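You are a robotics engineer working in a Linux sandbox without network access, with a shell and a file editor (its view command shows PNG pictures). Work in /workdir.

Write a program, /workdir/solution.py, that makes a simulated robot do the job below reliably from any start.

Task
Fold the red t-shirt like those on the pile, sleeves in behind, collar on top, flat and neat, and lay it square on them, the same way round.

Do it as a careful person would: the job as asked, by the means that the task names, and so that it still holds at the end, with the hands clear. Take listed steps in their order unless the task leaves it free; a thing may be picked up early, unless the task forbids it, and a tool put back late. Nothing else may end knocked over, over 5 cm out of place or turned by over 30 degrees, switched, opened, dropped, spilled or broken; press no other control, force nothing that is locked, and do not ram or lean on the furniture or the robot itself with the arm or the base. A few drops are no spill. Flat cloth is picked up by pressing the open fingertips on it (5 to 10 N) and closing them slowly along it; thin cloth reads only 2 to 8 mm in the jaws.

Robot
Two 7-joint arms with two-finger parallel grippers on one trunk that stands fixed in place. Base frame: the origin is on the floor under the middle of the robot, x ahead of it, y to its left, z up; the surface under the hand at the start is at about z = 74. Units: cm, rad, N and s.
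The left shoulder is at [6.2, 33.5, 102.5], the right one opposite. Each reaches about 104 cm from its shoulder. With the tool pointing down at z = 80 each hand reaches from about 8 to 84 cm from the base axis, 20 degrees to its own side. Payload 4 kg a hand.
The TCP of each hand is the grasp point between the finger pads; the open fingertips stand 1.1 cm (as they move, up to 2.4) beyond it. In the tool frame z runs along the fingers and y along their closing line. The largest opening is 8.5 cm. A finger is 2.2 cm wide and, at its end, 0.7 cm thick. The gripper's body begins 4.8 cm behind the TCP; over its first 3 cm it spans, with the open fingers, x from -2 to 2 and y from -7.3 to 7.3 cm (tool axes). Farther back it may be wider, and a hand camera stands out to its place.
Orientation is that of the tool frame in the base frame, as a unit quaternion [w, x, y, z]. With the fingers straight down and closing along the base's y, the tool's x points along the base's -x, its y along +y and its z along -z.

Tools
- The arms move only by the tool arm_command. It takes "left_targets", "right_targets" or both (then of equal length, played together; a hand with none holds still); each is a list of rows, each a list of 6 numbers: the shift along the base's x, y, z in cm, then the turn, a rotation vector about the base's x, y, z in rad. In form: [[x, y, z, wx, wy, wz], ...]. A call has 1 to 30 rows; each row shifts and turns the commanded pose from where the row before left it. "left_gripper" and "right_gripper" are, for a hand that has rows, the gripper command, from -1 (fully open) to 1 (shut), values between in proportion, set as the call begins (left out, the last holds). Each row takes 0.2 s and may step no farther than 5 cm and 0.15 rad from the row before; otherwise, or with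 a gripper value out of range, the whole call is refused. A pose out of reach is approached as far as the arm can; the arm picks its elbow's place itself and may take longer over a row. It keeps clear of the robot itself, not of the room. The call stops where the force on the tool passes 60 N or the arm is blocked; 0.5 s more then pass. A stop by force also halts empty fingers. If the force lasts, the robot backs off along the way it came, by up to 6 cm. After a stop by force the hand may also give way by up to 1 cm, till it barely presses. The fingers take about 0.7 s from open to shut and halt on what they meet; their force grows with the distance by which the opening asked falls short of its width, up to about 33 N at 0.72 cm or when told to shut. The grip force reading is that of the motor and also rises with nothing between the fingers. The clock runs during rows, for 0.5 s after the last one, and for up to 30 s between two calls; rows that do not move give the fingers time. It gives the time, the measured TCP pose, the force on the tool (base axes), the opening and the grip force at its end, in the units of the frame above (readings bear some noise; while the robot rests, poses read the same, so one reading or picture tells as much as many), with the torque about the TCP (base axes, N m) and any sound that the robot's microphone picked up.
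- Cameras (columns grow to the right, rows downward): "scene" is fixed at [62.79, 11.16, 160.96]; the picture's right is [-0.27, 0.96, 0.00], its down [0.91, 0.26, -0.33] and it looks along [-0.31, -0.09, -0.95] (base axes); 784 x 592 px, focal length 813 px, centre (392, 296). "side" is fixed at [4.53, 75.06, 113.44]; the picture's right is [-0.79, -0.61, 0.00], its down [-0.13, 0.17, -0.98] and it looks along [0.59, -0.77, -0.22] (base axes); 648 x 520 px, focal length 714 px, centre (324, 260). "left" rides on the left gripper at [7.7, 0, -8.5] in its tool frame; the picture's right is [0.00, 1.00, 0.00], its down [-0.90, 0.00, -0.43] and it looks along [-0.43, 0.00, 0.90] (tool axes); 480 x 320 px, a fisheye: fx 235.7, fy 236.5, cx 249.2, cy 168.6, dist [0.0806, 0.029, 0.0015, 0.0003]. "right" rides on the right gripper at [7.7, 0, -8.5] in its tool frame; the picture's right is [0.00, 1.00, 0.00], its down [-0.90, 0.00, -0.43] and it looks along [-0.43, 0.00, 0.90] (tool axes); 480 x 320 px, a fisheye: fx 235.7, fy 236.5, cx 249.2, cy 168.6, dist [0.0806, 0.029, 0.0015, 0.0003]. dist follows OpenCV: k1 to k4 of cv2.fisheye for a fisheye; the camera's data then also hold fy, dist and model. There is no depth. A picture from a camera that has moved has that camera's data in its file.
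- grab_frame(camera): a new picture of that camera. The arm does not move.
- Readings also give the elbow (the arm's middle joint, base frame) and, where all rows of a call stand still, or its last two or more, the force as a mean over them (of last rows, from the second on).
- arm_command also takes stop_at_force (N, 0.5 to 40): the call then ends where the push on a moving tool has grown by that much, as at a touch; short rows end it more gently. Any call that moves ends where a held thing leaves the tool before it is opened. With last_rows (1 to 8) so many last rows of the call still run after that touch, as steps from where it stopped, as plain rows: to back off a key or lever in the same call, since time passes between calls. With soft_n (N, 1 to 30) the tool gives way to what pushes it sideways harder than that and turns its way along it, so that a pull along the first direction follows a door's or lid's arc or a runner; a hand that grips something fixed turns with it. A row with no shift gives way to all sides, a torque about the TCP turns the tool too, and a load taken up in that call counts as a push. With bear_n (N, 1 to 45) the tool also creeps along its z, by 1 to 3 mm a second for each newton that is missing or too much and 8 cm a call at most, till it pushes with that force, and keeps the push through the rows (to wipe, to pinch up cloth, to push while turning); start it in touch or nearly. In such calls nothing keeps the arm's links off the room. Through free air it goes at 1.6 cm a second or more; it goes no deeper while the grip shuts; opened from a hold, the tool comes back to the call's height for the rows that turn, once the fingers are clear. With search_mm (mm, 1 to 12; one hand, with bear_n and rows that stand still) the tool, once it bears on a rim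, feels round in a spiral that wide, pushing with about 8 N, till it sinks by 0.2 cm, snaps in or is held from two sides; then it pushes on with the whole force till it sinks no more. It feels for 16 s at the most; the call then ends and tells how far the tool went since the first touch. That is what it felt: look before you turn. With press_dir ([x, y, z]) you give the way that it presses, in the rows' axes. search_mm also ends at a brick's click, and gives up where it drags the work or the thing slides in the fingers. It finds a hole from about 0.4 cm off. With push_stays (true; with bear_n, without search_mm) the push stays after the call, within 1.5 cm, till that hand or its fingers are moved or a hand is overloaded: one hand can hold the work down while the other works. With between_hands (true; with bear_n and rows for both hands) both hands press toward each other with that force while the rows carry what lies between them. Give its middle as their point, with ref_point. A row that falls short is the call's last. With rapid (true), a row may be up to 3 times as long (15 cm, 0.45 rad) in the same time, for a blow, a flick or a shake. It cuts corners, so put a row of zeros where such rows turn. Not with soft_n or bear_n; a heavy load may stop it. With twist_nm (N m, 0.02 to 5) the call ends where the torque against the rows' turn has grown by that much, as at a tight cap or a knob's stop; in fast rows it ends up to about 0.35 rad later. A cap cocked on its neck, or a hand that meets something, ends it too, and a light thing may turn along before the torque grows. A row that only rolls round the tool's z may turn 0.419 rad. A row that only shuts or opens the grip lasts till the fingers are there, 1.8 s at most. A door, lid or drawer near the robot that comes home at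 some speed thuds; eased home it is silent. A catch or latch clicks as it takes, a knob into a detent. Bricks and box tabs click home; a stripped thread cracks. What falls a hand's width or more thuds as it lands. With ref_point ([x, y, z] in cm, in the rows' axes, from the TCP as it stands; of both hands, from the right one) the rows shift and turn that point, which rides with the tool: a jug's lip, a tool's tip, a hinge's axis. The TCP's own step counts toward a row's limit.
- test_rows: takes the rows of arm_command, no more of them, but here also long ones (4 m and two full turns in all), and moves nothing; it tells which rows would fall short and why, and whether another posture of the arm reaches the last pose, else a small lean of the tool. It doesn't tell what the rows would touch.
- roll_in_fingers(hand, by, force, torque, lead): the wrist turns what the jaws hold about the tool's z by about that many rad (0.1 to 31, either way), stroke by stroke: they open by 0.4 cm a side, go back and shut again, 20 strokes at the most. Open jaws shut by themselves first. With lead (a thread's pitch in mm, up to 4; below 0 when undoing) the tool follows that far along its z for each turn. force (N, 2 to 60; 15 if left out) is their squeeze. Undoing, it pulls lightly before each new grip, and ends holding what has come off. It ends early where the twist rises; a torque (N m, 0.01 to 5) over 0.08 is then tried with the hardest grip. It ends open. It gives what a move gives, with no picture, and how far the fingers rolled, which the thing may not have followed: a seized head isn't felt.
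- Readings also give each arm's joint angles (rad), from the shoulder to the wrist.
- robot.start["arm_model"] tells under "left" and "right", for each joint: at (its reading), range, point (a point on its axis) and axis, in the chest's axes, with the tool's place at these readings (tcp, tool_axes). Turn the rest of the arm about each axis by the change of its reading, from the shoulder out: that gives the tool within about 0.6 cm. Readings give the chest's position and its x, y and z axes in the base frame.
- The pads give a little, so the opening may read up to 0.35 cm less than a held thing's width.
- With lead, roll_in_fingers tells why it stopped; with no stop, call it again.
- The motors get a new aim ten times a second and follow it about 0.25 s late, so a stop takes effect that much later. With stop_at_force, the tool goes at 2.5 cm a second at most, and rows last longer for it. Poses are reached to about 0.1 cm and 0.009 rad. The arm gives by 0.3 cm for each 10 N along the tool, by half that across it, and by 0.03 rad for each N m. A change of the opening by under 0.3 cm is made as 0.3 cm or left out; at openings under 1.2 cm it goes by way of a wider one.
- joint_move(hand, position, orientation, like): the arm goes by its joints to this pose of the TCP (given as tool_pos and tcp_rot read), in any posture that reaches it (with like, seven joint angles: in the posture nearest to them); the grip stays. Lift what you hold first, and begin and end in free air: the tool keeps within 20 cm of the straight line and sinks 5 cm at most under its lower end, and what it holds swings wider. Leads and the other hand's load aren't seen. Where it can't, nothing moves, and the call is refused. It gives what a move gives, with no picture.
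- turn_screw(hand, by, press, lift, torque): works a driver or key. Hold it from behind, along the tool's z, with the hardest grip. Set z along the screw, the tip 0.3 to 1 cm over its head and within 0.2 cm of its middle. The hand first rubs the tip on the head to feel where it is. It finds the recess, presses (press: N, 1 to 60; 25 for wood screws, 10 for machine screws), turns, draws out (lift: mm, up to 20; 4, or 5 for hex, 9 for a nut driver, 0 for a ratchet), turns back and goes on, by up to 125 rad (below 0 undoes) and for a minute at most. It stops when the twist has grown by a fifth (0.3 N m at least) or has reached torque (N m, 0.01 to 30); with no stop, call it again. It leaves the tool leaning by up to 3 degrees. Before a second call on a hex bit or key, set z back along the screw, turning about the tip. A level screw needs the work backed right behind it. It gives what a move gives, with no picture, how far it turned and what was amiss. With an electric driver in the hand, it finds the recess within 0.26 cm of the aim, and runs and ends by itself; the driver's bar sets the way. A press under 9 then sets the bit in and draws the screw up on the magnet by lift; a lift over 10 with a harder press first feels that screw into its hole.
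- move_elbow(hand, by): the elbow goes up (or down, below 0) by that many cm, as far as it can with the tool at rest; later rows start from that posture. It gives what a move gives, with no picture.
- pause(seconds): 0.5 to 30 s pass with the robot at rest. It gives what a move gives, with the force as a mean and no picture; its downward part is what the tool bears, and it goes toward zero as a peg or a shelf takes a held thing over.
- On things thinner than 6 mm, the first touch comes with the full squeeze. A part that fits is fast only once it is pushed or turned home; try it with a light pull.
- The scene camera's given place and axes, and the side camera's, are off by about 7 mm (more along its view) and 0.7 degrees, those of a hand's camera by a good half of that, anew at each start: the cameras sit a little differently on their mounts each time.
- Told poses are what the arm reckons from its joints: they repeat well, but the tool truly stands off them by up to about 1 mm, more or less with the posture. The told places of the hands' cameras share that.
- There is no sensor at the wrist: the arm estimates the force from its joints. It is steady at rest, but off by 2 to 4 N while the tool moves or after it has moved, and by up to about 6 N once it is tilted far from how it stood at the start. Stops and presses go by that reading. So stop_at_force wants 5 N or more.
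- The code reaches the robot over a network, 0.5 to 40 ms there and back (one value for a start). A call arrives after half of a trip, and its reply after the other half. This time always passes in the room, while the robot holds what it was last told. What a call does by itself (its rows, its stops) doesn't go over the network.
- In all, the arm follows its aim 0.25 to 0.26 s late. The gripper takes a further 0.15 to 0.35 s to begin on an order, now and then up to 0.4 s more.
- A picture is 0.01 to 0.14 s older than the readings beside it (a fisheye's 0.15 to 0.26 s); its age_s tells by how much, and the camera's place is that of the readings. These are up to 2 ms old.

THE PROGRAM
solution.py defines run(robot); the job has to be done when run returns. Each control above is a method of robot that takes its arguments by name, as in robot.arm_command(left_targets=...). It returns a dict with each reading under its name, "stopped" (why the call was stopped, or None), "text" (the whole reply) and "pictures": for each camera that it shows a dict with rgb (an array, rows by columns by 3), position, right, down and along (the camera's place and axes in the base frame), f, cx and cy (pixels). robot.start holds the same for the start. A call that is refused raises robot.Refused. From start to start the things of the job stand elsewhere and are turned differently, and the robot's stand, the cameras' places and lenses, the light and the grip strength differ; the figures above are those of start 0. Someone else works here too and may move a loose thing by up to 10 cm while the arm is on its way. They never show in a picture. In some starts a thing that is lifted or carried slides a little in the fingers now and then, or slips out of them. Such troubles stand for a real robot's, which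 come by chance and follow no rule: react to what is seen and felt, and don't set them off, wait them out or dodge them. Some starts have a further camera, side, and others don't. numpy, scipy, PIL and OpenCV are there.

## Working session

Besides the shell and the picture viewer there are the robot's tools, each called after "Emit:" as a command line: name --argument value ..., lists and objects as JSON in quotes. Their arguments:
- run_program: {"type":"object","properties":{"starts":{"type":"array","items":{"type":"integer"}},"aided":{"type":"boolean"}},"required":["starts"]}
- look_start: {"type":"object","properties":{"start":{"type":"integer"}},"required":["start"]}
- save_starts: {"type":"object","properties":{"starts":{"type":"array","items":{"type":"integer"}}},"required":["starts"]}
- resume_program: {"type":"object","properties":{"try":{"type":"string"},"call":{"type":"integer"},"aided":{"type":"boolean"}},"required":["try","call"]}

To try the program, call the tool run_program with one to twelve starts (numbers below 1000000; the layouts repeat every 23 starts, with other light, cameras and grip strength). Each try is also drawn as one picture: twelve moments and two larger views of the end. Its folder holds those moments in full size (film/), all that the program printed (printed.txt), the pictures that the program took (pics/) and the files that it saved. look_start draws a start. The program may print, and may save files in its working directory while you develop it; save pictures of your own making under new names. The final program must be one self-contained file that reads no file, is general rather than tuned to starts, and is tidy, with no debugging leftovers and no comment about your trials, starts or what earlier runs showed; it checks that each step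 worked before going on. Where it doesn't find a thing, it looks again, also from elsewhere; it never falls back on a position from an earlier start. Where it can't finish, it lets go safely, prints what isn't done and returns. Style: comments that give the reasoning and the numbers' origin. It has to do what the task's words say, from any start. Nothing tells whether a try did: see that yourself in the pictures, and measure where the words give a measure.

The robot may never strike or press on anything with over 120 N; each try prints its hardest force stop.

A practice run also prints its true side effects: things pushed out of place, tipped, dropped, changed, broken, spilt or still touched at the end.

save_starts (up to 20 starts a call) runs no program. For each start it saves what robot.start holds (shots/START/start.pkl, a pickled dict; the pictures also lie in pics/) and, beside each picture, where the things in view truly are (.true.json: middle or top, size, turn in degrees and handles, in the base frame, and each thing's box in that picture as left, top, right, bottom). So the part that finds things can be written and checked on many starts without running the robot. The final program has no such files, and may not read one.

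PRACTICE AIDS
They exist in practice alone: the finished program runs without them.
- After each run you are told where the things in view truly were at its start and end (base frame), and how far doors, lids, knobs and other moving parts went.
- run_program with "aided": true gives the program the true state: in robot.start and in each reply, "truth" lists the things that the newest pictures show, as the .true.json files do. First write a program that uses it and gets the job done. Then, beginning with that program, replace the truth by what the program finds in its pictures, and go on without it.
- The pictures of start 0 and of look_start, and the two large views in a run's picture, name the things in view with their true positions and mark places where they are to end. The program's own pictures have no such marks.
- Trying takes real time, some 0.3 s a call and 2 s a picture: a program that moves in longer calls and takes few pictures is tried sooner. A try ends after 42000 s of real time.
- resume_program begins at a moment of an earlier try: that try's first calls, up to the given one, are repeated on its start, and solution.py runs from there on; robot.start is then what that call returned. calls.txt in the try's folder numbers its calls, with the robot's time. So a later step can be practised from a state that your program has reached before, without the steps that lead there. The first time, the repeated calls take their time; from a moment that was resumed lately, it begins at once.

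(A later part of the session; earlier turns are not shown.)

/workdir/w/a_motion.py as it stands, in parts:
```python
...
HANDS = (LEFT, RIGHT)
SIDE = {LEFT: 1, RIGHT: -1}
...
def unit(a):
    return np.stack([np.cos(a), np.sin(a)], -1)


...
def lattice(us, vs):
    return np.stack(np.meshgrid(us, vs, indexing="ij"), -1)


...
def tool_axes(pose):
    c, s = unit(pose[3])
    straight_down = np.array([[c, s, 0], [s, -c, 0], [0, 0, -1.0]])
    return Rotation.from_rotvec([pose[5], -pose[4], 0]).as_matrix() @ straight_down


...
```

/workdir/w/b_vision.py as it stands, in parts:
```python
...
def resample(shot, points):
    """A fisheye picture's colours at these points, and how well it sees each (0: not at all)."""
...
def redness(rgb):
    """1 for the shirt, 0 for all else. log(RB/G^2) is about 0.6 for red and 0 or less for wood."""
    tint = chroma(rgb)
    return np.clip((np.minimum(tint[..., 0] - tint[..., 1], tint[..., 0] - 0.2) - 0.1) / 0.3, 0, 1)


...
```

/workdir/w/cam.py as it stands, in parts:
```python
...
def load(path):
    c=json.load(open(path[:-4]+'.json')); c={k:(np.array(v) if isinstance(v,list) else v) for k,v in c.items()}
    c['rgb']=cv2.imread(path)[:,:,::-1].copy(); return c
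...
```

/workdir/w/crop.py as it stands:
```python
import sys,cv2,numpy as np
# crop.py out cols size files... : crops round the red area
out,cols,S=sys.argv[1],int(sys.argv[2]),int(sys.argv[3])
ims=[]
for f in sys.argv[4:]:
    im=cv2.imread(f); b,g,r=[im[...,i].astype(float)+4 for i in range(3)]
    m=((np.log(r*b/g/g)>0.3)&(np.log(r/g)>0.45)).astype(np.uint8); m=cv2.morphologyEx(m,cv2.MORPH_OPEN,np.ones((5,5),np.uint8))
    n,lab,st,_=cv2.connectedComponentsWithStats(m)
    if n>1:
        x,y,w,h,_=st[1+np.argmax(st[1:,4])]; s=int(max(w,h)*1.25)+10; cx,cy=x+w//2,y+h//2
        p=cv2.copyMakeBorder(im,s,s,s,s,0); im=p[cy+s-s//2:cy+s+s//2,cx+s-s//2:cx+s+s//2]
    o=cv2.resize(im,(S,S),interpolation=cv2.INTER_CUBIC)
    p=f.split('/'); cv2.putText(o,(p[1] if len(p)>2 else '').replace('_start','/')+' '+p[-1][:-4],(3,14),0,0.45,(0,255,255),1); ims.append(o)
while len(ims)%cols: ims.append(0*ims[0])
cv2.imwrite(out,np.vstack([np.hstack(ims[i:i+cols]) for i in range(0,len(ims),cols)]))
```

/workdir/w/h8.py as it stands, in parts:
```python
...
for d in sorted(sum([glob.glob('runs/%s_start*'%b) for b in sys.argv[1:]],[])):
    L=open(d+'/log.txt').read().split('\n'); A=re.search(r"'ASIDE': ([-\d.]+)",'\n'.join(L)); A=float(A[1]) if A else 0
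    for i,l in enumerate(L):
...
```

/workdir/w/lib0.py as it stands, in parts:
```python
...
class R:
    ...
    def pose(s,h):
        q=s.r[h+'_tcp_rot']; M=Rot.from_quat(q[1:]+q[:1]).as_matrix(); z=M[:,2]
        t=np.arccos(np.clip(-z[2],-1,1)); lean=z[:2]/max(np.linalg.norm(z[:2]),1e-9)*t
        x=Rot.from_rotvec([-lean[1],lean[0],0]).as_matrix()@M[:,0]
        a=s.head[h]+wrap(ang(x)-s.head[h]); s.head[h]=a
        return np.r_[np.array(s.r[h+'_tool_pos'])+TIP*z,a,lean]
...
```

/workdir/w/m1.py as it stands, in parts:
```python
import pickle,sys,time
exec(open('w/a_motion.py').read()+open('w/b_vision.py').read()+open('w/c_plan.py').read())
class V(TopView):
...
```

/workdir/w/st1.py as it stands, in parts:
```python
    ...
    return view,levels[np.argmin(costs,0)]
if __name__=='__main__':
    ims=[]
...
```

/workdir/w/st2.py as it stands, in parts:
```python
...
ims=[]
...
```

View /workdir/w/s.png

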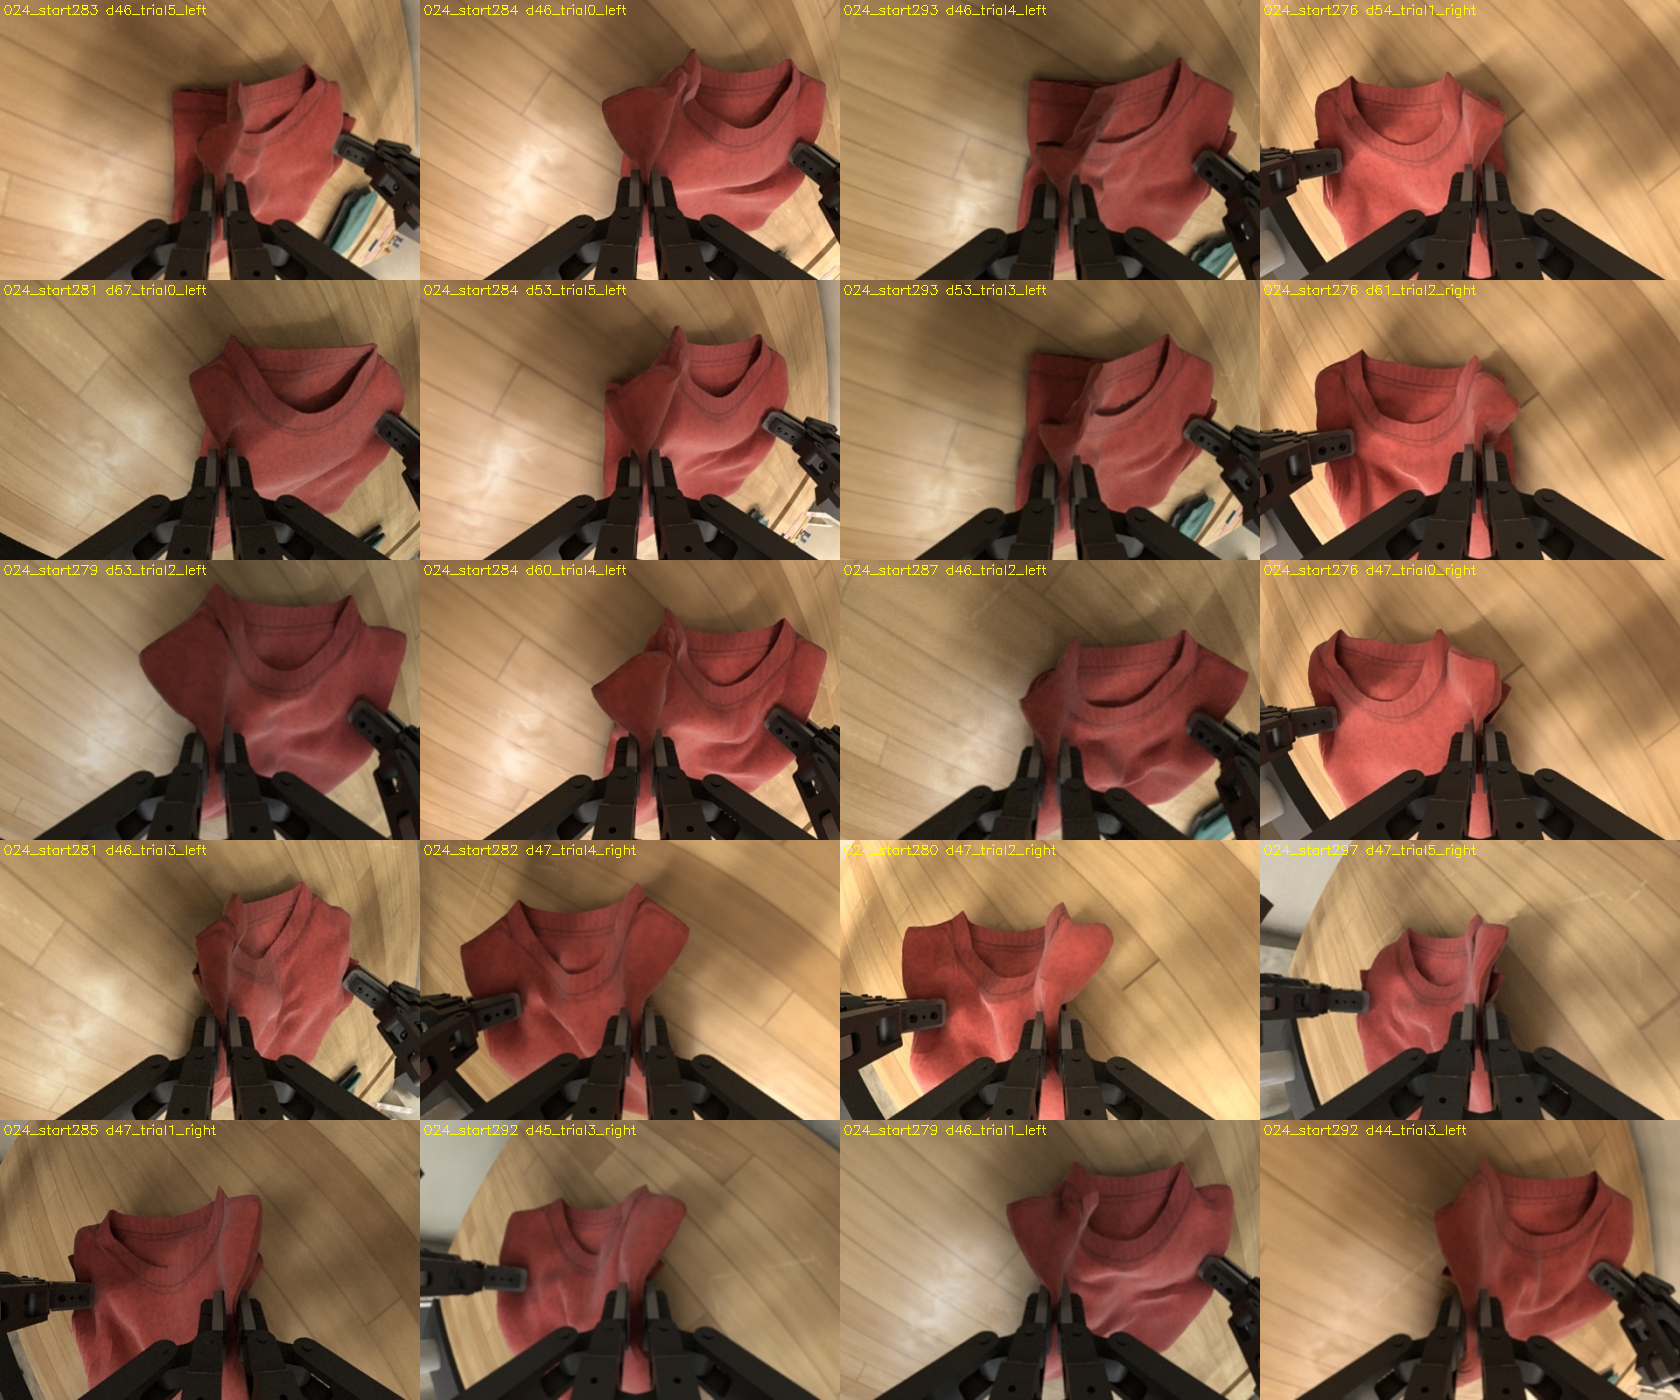

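```bash
cd /workdir; cat > w/g1.py <<'EOF'
import glob,re,json,pickle,cv2,numpy as np,sys
exec(open('w/a_motion.py').read()+open('w/b_vision.py').read())
D=[]
for d in sorted(glob.glob('runs/024_start*')):
    T=[l for l in open(d+'/log.txt') if l.startswith('   = trial')]
    for k,l in enumerate(T):
        v=int(l.split()[2]); z=json.loads(l.split(' z ')[1]); 
        for i,h in enumerate(HANDS):
            f=glob.glob(d+'/d*_trial%d_%s.jpg'%(v,h))[0]; s=pickle.load(open(f[:-3]+'pkl','rb')); s['rgb']=cv2.imread(f)[...,::-1]
            D.append(dict(name='%s v%d%s'%(d[-3:],v,h[0]),v=v,z=z[i],shot=s,hand=h,miss=z[i]<1.6))
if __name__=='__main__':
    sel=[x for x in D if str(x['v']) in sys.argv[1]]; sel.sort(key=lambda x:x['z']); ims=[]
    for x in sel[:48]:
        im=x['shot']['rgb'][90:290,149:349,::-1]
        p=x['shot']['aim'][x['hand']]; out=SIDE[x['hand']]*unit(x['shot']['packet'][2]+np.pi/2)
        if np.array(x['shot']['right'])[:2]@out>0: im=im[:,::-1]
        im=np.ascontiguousarray(np.uint8(255*(im/255)**.7)); cv2.putText(im,'%s z%.1f'%(x['name'],x['z']),(2,12),0,.45,(0,255,255),1); ims.append(im)
    while len(ims)%8: ims.append(0*ims[0])
    cv2.imwrite('w/s.png',np.vstack([np.hstack(ims[i:i+8]) for i in range(0,len(ims),8)]))
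EOF
python3 w/g1.py 35
```

```text
(no output)
```

View /workdir/w/s.png

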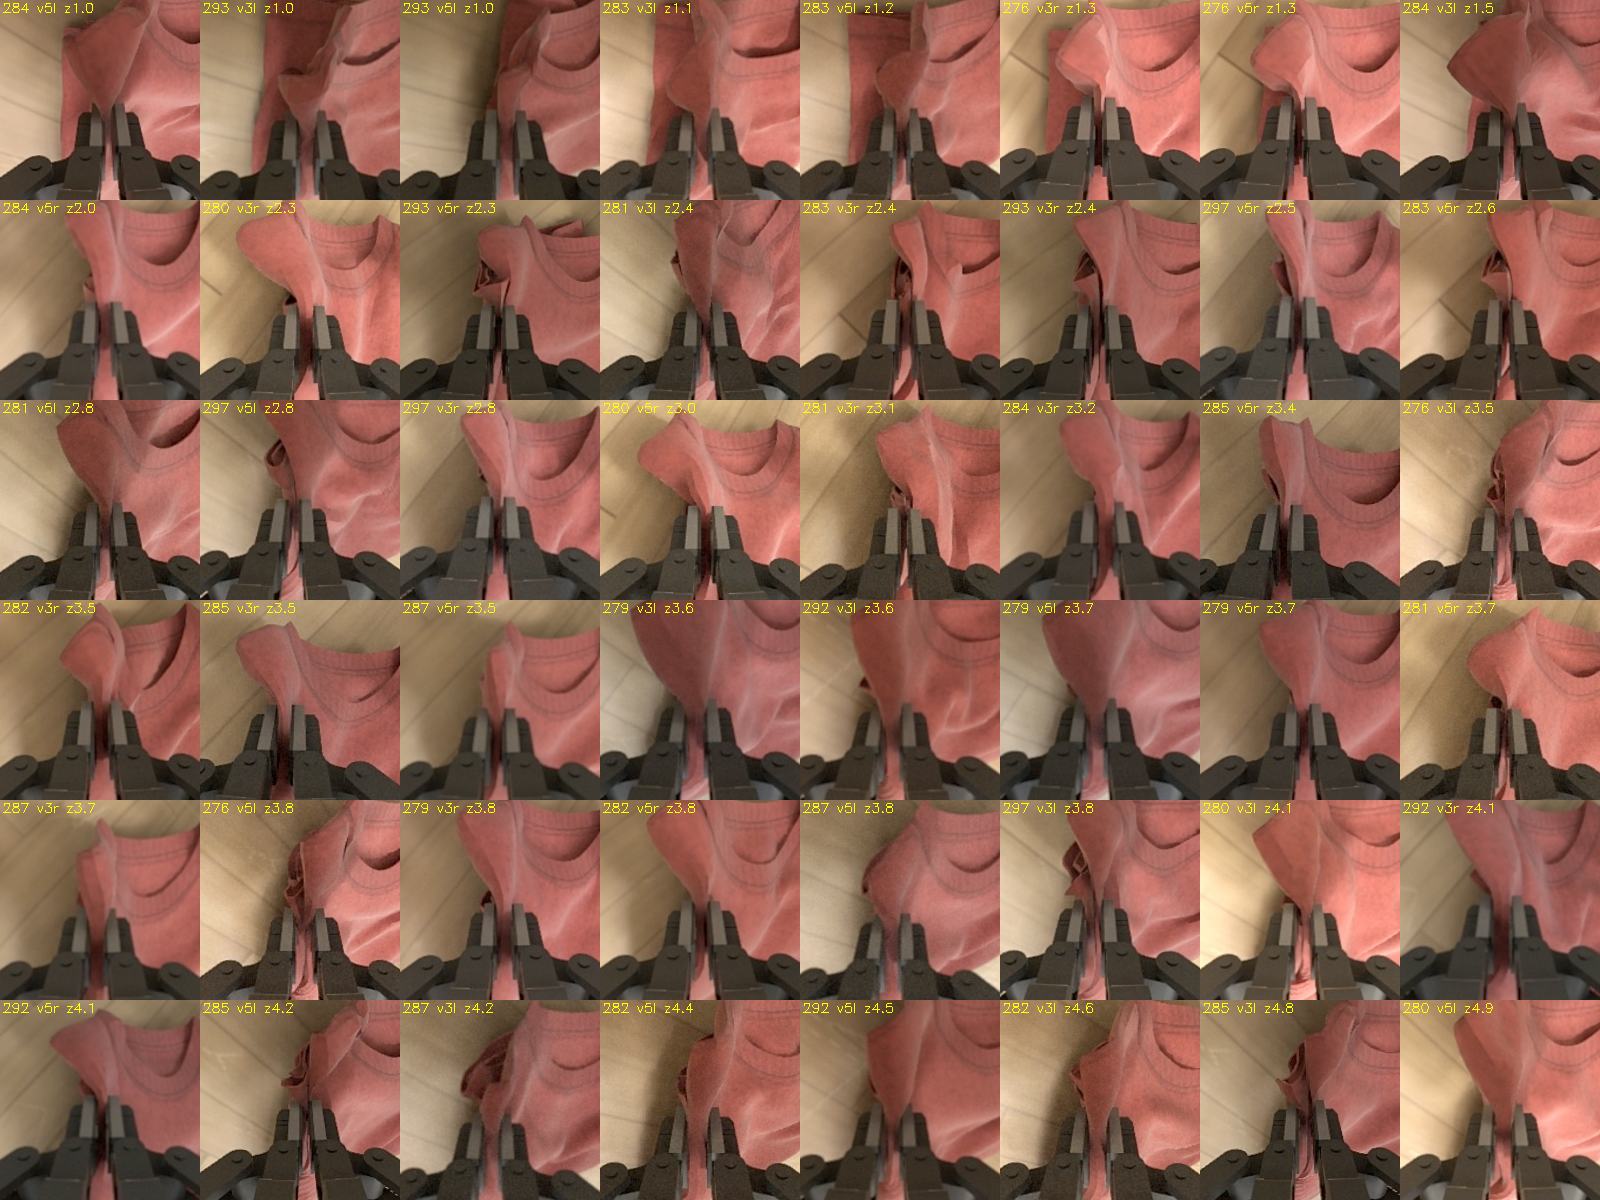

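```bash
cd /workdir; cat > w/g2.py <<'EOF'
exec(open('w/g1.py').read().split("if __name__")[0])
for x in D:
    s=x['shot']; pose=s['aim'][x['hand']]; ax=tool_axes(pose); out=SIDE[x['hand']]*unit(s['packet'][2]+np.pi/2); y=ax[:,1]*np.sign(ax[:2,1]@out)
    g=lattice(np.arange(-2,0.01,.1),np.arange(1.4,2.41,.1))
    rgb,_=resample(s,pose[:3]+g[...,:1]*ax[:,0]+g[...,1:]*y); x['f']=(redness(rgb)>.5).mean()
for vs in ((3,5),(0,1,2,4)):
    print(vs,'miss',sorted(round(x['f'],2) for x in D if x['v'] in vs and x['miss']))
    print(vs,'caught',sorted(round(x['f'],2) for x in D if x['v'] in vs and not x['miss'])[-14:])
EOF
python3 w/g2.py | sed 's/np.float64//g'; for d in runs/024_start*; do echo ${d:14} $(grep -h "### real" $d/log.txt) $(grep -h "= relief" $d/log.txt | sed 's/base.*top/top/') $(grep -h "= packet" $d/log.txt | tail -1 | sed 's/.*size//; s/TRUTH.*//') $(grep -h "= result" $d/log.txt | sed 's/TRUTH.*//'); done; f=""; for d in runs/024_start*; do f="$f $(ls $d/d*_result.png)"; done; python3 w/crop.py w/s.png 4 400 $f
```

```text
(3, 5) miss [(0.0), (0.37), (0.5), (0.54), (0.73), (0.78), (0.83), (0.89)]
(3, 5) caught [(0.0), (0.0), (0.0), (0.0), (0.0), (0.0), (0.0), (0.0), (0.0), (0.0), (0.0), (0.0), (0.0), (0.0)]
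(0, 1, 2, 4) miss [(0.0), (0.0), (0.0), (0.0), (0.0), (0.01), (0.03), (0.05), (0.05), (0.12), (0.27), (0.37), (0.45), (0.49), (0.55), (0.69), (0.76)]
(0, 1, 2, 4) caught [(0.0), (0.0), (0.0), (0.0), (0.0), (0.0), (0.0), (0.0), (0.0), (0.0), (0.0), (0.0), (0.03), (0.48)]
276 ### real 0 = relief [81.77, 79.97, 78.97] top 82.1 22.99 22.03 misfit 0.48 edges [10.1, 10.4, 10.6, 10.7] [9.8, 10.7, 11.3, 10.0] = result lo [-11.56, -11.01] hi [11.44, 11.15] pile [10.87, 8.92] area 440.44
279 ### real 1 = relief [80.59, 79.99, 79.39] top 81.2 23.26 20.69 misfit 0.15 edges [10.3, 10.4, 10.3, 10.1] [10.4, 10.3, 10.4, 9.9] = result lo [-11.68, -9.9] hi [11.58, 10.79] pile [10.84, 8.99] area 449.84
280 ### real 2 = relief [80.13, 79.93, 79.33] top 81.4 23.91 19.92 misfit 0.16 edges [9.8, 9.5, 10.1, 9.5] [9.6, 9.9, 10.0, 9.1] = result lo [-11.8, -9.59] hi [12.06, 10.54] pile [10.81, 8.98] area 439.48
281 ### real 3 = relief [81.85, 80.25, 79.05] top 82.2 22.7 21.51 misfit 0.67 edges [9.2, 9.3, 9.8, 9.8] [9.3, 9.7, 10.1, 8.3] = result lo [-12.46, -11.14] hi [9.86, 10.21] pile [10.88, 8.99] area 393.88
282 ### real 4 = relief [80.57, 80.17, 79.77] top 81.7 22.05 19.93 misfit 0.29 edges [9.5, 9.7, 10.1, 10.2] [9.1, 9.3, 9.9, 9.7] = result lo [-10.6, -9.43] hi [11.64, 10.96] pile [10.9, 8.97] area 406.84
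283 ### real 5 = relief [80.94, 80.54, 79.14] top 81.5 22.08 20.63 misfit 0.31 edges [9.5, 9.9, 10.6, 9.8] [9.2, 10.1, 10.2, 10.0] = result lo [-11.06, -10.1] hi [11.19, 10.75] pile [10.84, 8.97] area 415.6
284 ### real 0 = relief [81.1, 79.1, 78.5] top 81.8 23.0 24.59 misfit 0.54 edges [10.5, 11.9, 12.4, 10.8] [11.6, 11.6, 11.9, 11.7] = result lo [-11.66, -12.63] hi [11.18, 12.05] pile [10.89, 8.95] area 491.32
285 ### real 1 = relief [80.64, 80.24, 79.24] top 81.8 22.32 20.55 misfit 0.22 edges [10.4, 10.1, 10.5, 10.1] [10.1, 10.0, 10.2, 10.0] = result lo [-11.2, -10.13] hi [10.93, 10.74] pile [10.92, 8.94] area 422.88
287 ### real 2 = relief [80.82, 80.42, 79.42] top 81.8 21.73 20.68 misfit 0.18 edges [10.4, 10.5, 10.7, 9.7] [10.2, 10.2, 10.3, 9.9] = result lo [-10.7, -10.41] hi [10.92, 10.33] pile [10.84, 8.97] area 413.04
292 ### real 3 = relief [80.18, 79.78, 79.18] top 81.8 22.94 20.7 misfit 0.19 edges [10.5, 10.5, 10.2, 10.1] [10.1, 10.2, 10.4, 10.0] = result lo [-11.29, -10.11] hi [11.72, 10.51] pile [10.87, 8.94] area 438.36
293 ### real 4 = relief [81.17, 80.37, 78.77] top 81.6 21.98 22.26 misfit 0.33 edges [10.4, 10.9, 11.5, 10.5] [11.1, 11.0, 11.0, 10.4] = result lo [-11.44, -10.48] hi [10.85, 11.74] pile [10.87, 9.0] area 436.28
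297 ### real 5 = relief [81.17, 80.77, 80.37] top 81.0 22.69 19.74 misfit 0.25 edges [9.5, 10.0, 10.0, 9.2] [9.6, 9.7, 9.6, 9.5] = result lo [-11.19, -9.26] hi [11.55, 10.44] pile [10.94, 8.95] area 408.96
```

View /workdir/w/s.png

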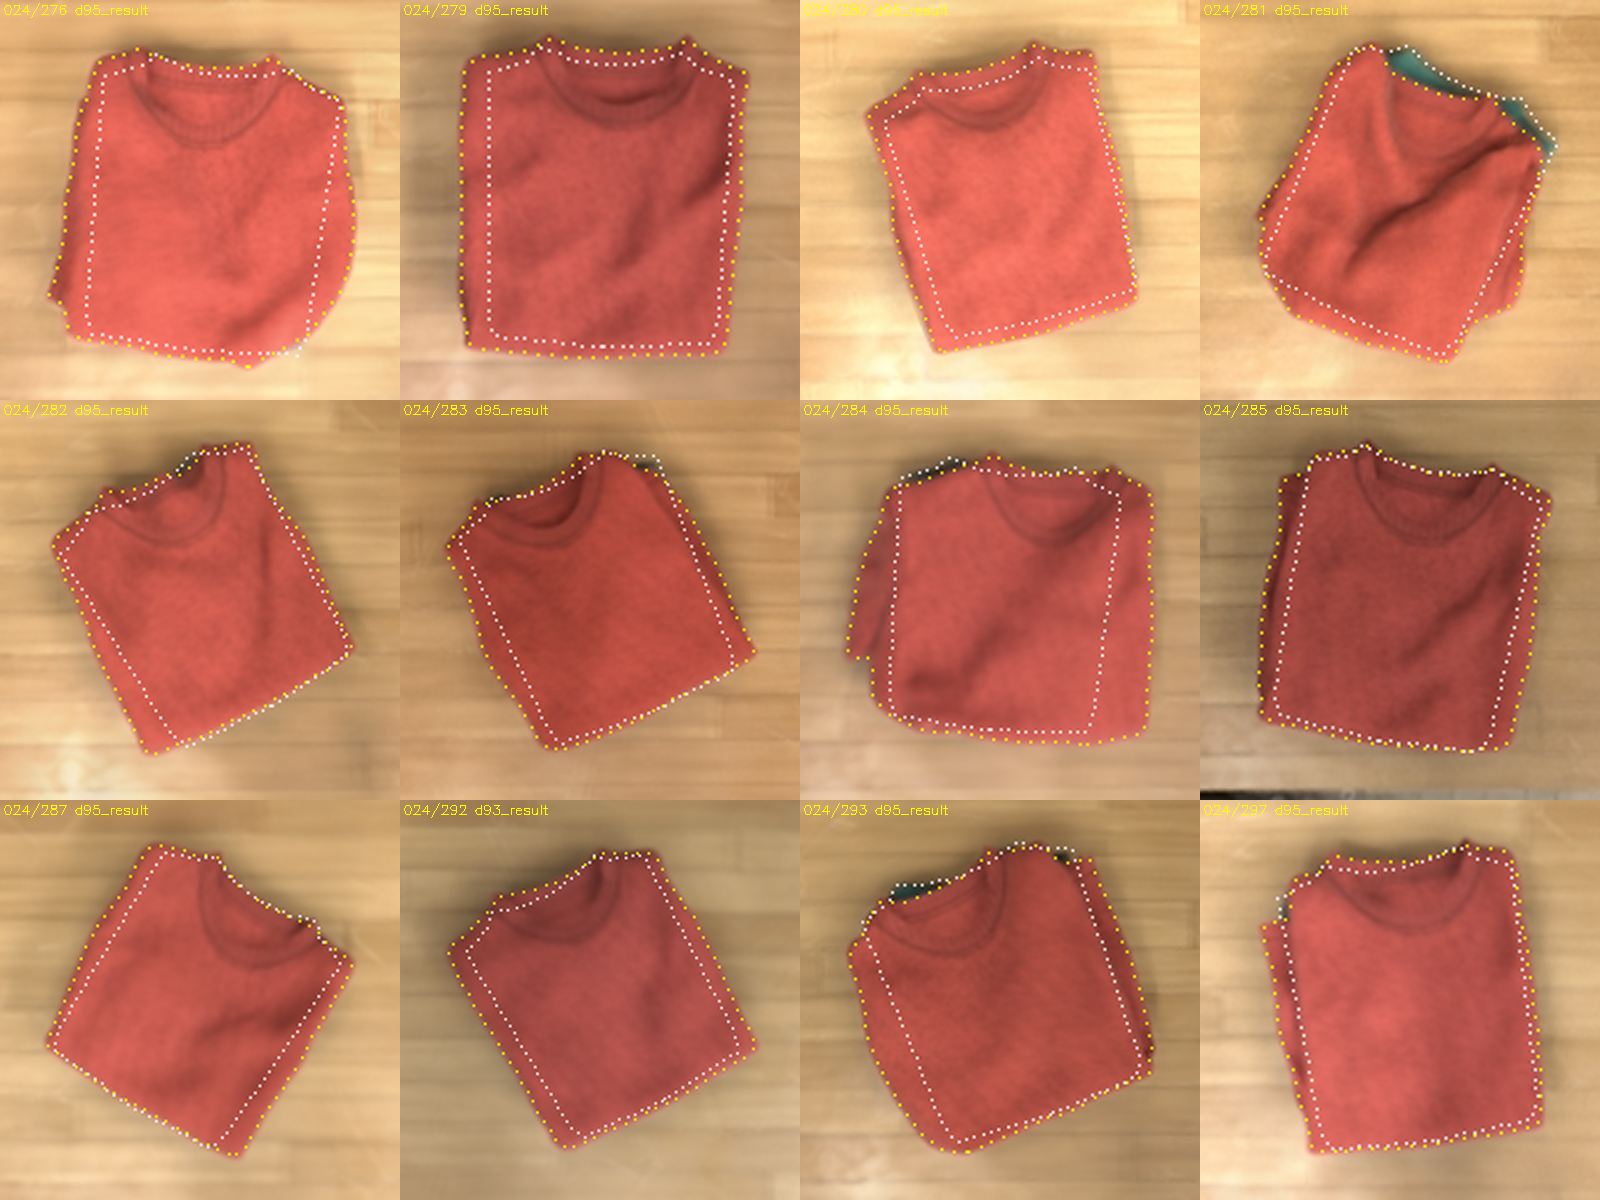

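```bash
cd /workdir; for d in runs/003* runs/013* runs/014* runs/018* runs/024_start283; do echo $d; head -2 $d/calls.txt | cut -c1-150; grep -h "^##\|^END" $d/log.txt | tail -9 | tr '\n' ';'; echo; done; grep -n -A14 "### trial 5" runs/024_start283/log.txt | cut -c1-260; grep -n "" runs/024_start283/calls.txt | sed -n '150,175p' | cut -c1-140
```

```text
runs/003_start0
1 2.5 s arm_command
2 2.5 s grab_frame

runs/013_start16
1 5.2 s arm_command
2 5.2 s grab_frame
## lift 5 0.7 0.25 0.2 0;## lift 4.5 0.7 0.3 0.3 1.6;## lift 7 0.7 0.2 0.3 0;END real 4277;
runs/014_start16
1 5.2 s arm_command
2 5.2 s grab_frame
## look_at_result t 214.4 real 825;END real 864;
runs/018_start23
1 5.2 s arm_command
2 5.2 s grab_frame

runs/024_start283
1 3.2 s move_elbow
2 8.3 s arm_command
### trial 2;### trial 3;### trial 4;### real 5;## lay_on_pile t 367.3 real 7421;## pat t 390.8 real 8508;## check_result t 411.1 real 8997;## put_down t 421.2 real 9048;END real 9070;
170:### trial 5
171-  t=256.2 dt=2.9 rows=11 real=11  L [61.76,15.0,86.76] F[-0.5,0.1,-0.8] w=4.05 g=0.2 J[-0.1,0.7,-0.4,1.7,-0.2,0.5,-0.6] E[32,37,135] R [72.77,-0.6,86.61] F[-0.1,-0.1,-1.8] w=3.99 g=0.0 J[0.2,1.1,-0.0,0.7,-0.6,1.2,0.6] E[44,-25,120]
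172-  t=257.5 dt=1.3 rows=4 real=27  L [61.66,15.14,77.07] F[-4.0,2.7,6.6] w=4.08 g=1.5 J[-0.1,0.9,-0.4,1.7,-0.2,0.2,-0.5] E[38,38,129] R [73.14,-0.71,77.16] F[0.7,-0.8,3.7] w=4.05 g=1.2 J[0.2,1.3,-0.0,0.5,-0.6,1.3,0.6] E[46,-25,112]
173-  t=258.7 dt=1.2 rows=1 real=49  L [62.04,14.71,76.83] F[-1.4,1.7,3.4] w=3.03 g=0.3 J[-0.1,0.9,-0.4,1.7,-0.2,0.2,-0.5] E[38,38,129] R [72.92,-0.36,76.89] F[1.3,-2.2,4.1] w=2.88 g=0.5 J[0.2,1.3,-0.0,0.6,-0.6,1.2,0.6] E[46,-25,112]
174-  t=259.9 dt=1.2 rows=1 real=47  L [62.3,14.4,76.71] F[-1.0,1.8,5.5] w=1.8 g=0.0 J[-0.1,0.9,-0.4,1.7,-0.2,0.2,-0.5] E[38,38,129] R [72.62,-0.02,76.76] F[-1.0,-1.9,3.8] w=1.92 g=0.2 J[0.2,1.3,-0.0,0.6,-0.6,1.2,0.6] E[46,-24,113]
175-  t=261.1 dt=1.2 rows=1 real=50  L [62.48,14.17,76.63] F[-1.0,2.3,5.1] w=1.05 g=1.9 J[-0.1,0.9,-0.4,1.7,-0.2,0.2,-0.5] E[39,38,129] R [72.44,0.23,76.81] F[-1.0,-3.1,5.8] w=0.87 g=0.3 J[0.2,1.3,-0.0,0.6,-0.6,1.2,0.6] E[46,-24,113]
176-  t=262.9 dt=1.8 rows=4 real=93  L [62.8,13.79,76.58] F[-0.8,1.9,5.5] w=0.48 g=41.1 J[-0.1,0.9,-0.4,1.7,-0.2,0.2,-0.5] E[39,38,128] R [72.28,0.57,76.68] F[-2.0,-1.4,6.8] w=0.36 g=25.8 J[0.2,1.3,-0.0,0.6,-0.6,1.2,0.6] E[46,-24,113]
177-   got (0.48, 41.1, 0.5) (0.36, 25.8, 0.56)
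178-  t=264.1 dt=1.2 rows=3 real=45  L [62.0,13.25,81.71] F[0.1,0.7,0.0] w=0.45 g=41.1 J[-0.1,0.8,-0.4,1.7,-0.2,0.3,-0.6] E[36,37,132] R [71.26,0.15,81.54] F[0.1,0.3,-1.2] w=0.36 g=25.9 J[0.2,1.2,0.0,0.7,-0.6,1.3,0.6] E[44,-24,117]
179-   = trial 5 over [7.0, 6.48] hem u [3.53, 3.37] w [0.48, 0.36] [0.45, 0.36] z [1.2, 2.6]
180-  t=265.2 dt=1.1 rows=2 real=45  L [62.39,14.18,77.39] F[-0.4,0.1,1.0] w=0.45 g=41.1 J[-0.1,0.9,-0.4,1.7,-0.2,0.2,-0.6] E[38,38,129] R [72.29,0.23,77.28] F[-0.1,0.9,-1.5] w=0.36 g=26.1 J[0.2,1.3,0.0,0.6,-0.6,1.2,0.6] E[46,-24,113]
181-  t=266.3 dt=1.1 rows=1 real=40  L [62.39,14.18,77.39] F[0.1,0.4,0.7] w=3.03 g=0.0 J[-0.1,0.9,-0.4,1.7,-0.2,0.2,-0.6] E[38,38,129] R [72.32,0.25,77.23] F[-0.3,0.5,-1.2] w=2.97 g=0.1 J[0.2,1.3,0.0,0.6,-0.6,1.2,0.6] E[46,-24,113]
182-  t=268.6 dt=2.3 rows=5 real=35  L [60.92,16.24,88.29] F[-0.3,1.5,0.3] w=3.03 g=0.0 J[-0.2,0.7,-0.5,1.7,-0.2,0.5,-0.6] E[31,39,136] R [73.59,-1.92,88.16] F[-0.8,0.5,-0.8] w=2.97 g=0.0 J[0.2,1.1,-0.0,0.7,-0.6,1.2,0.6] E[43,-27,121]
183-  t=272.2 dt=3.6 rows=12 real=10  L [56.73,7.48,114.35] F[0.7,1.1,-0.4] w=3.03 g=0.0 J[0.3,0.6,-0.5,0.8,0.3,1.6,-0.1] E[28,28,138] R [49.38,-45.01,98.12] F[-1.7,0.8,0.8] w=2.97 g=0.1 J[0.0,0.4,0.4,1.6,-0.2,1.2,0.4] E[23,-33,141]
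184-shirt area 392.16 TRUTH c[[69.1, 11.4, 75.0], [71.6, 6.9, 75.3], [61.0, 10.0, 75.4], [62.9, 3.5, 74.5]] n[70.9, 12.0, 74.4] open 0.29 top 77.6
150:150 221.2 s grab_frame
151:151 221.2 s grab_frame
152:152 224.0 s arm_command
153:153 224.0 s grab_frame
154:154 224.0 s grab_frame
155:155 225.3 s arm_command
156:156 226.8 s arm_command
157:157 229.1 s arm_command
158:158 229.1 s grab_frame
159:159 229.1 s grab_frame
160:160 232.4 s arm_command
161:161 232.4 s grab_frame
162:162 232.4 s grab_frame
163:163 232.4 s grab_frame
164:164 234.3 s arm_command
165:165 234.3 s grab_frame
166:166 234.4 s grab_frame
167:167 236.2 s arm_command
168:168 238.5 s arm_command
169:169 242.2 s arm_command
170:170 242.2 s grab_frame
171:171 243.3 s arm_command
172:172 243.3 s grab_frame
173:173 248.1 s arm_command
174:174 248.1 s grab_frame
175:175 249.2 s arm_commandgrep: runs/003_start0/log.txt: No such file or directory
grep: runs/018_start23/log.txt: No such file or directory
```

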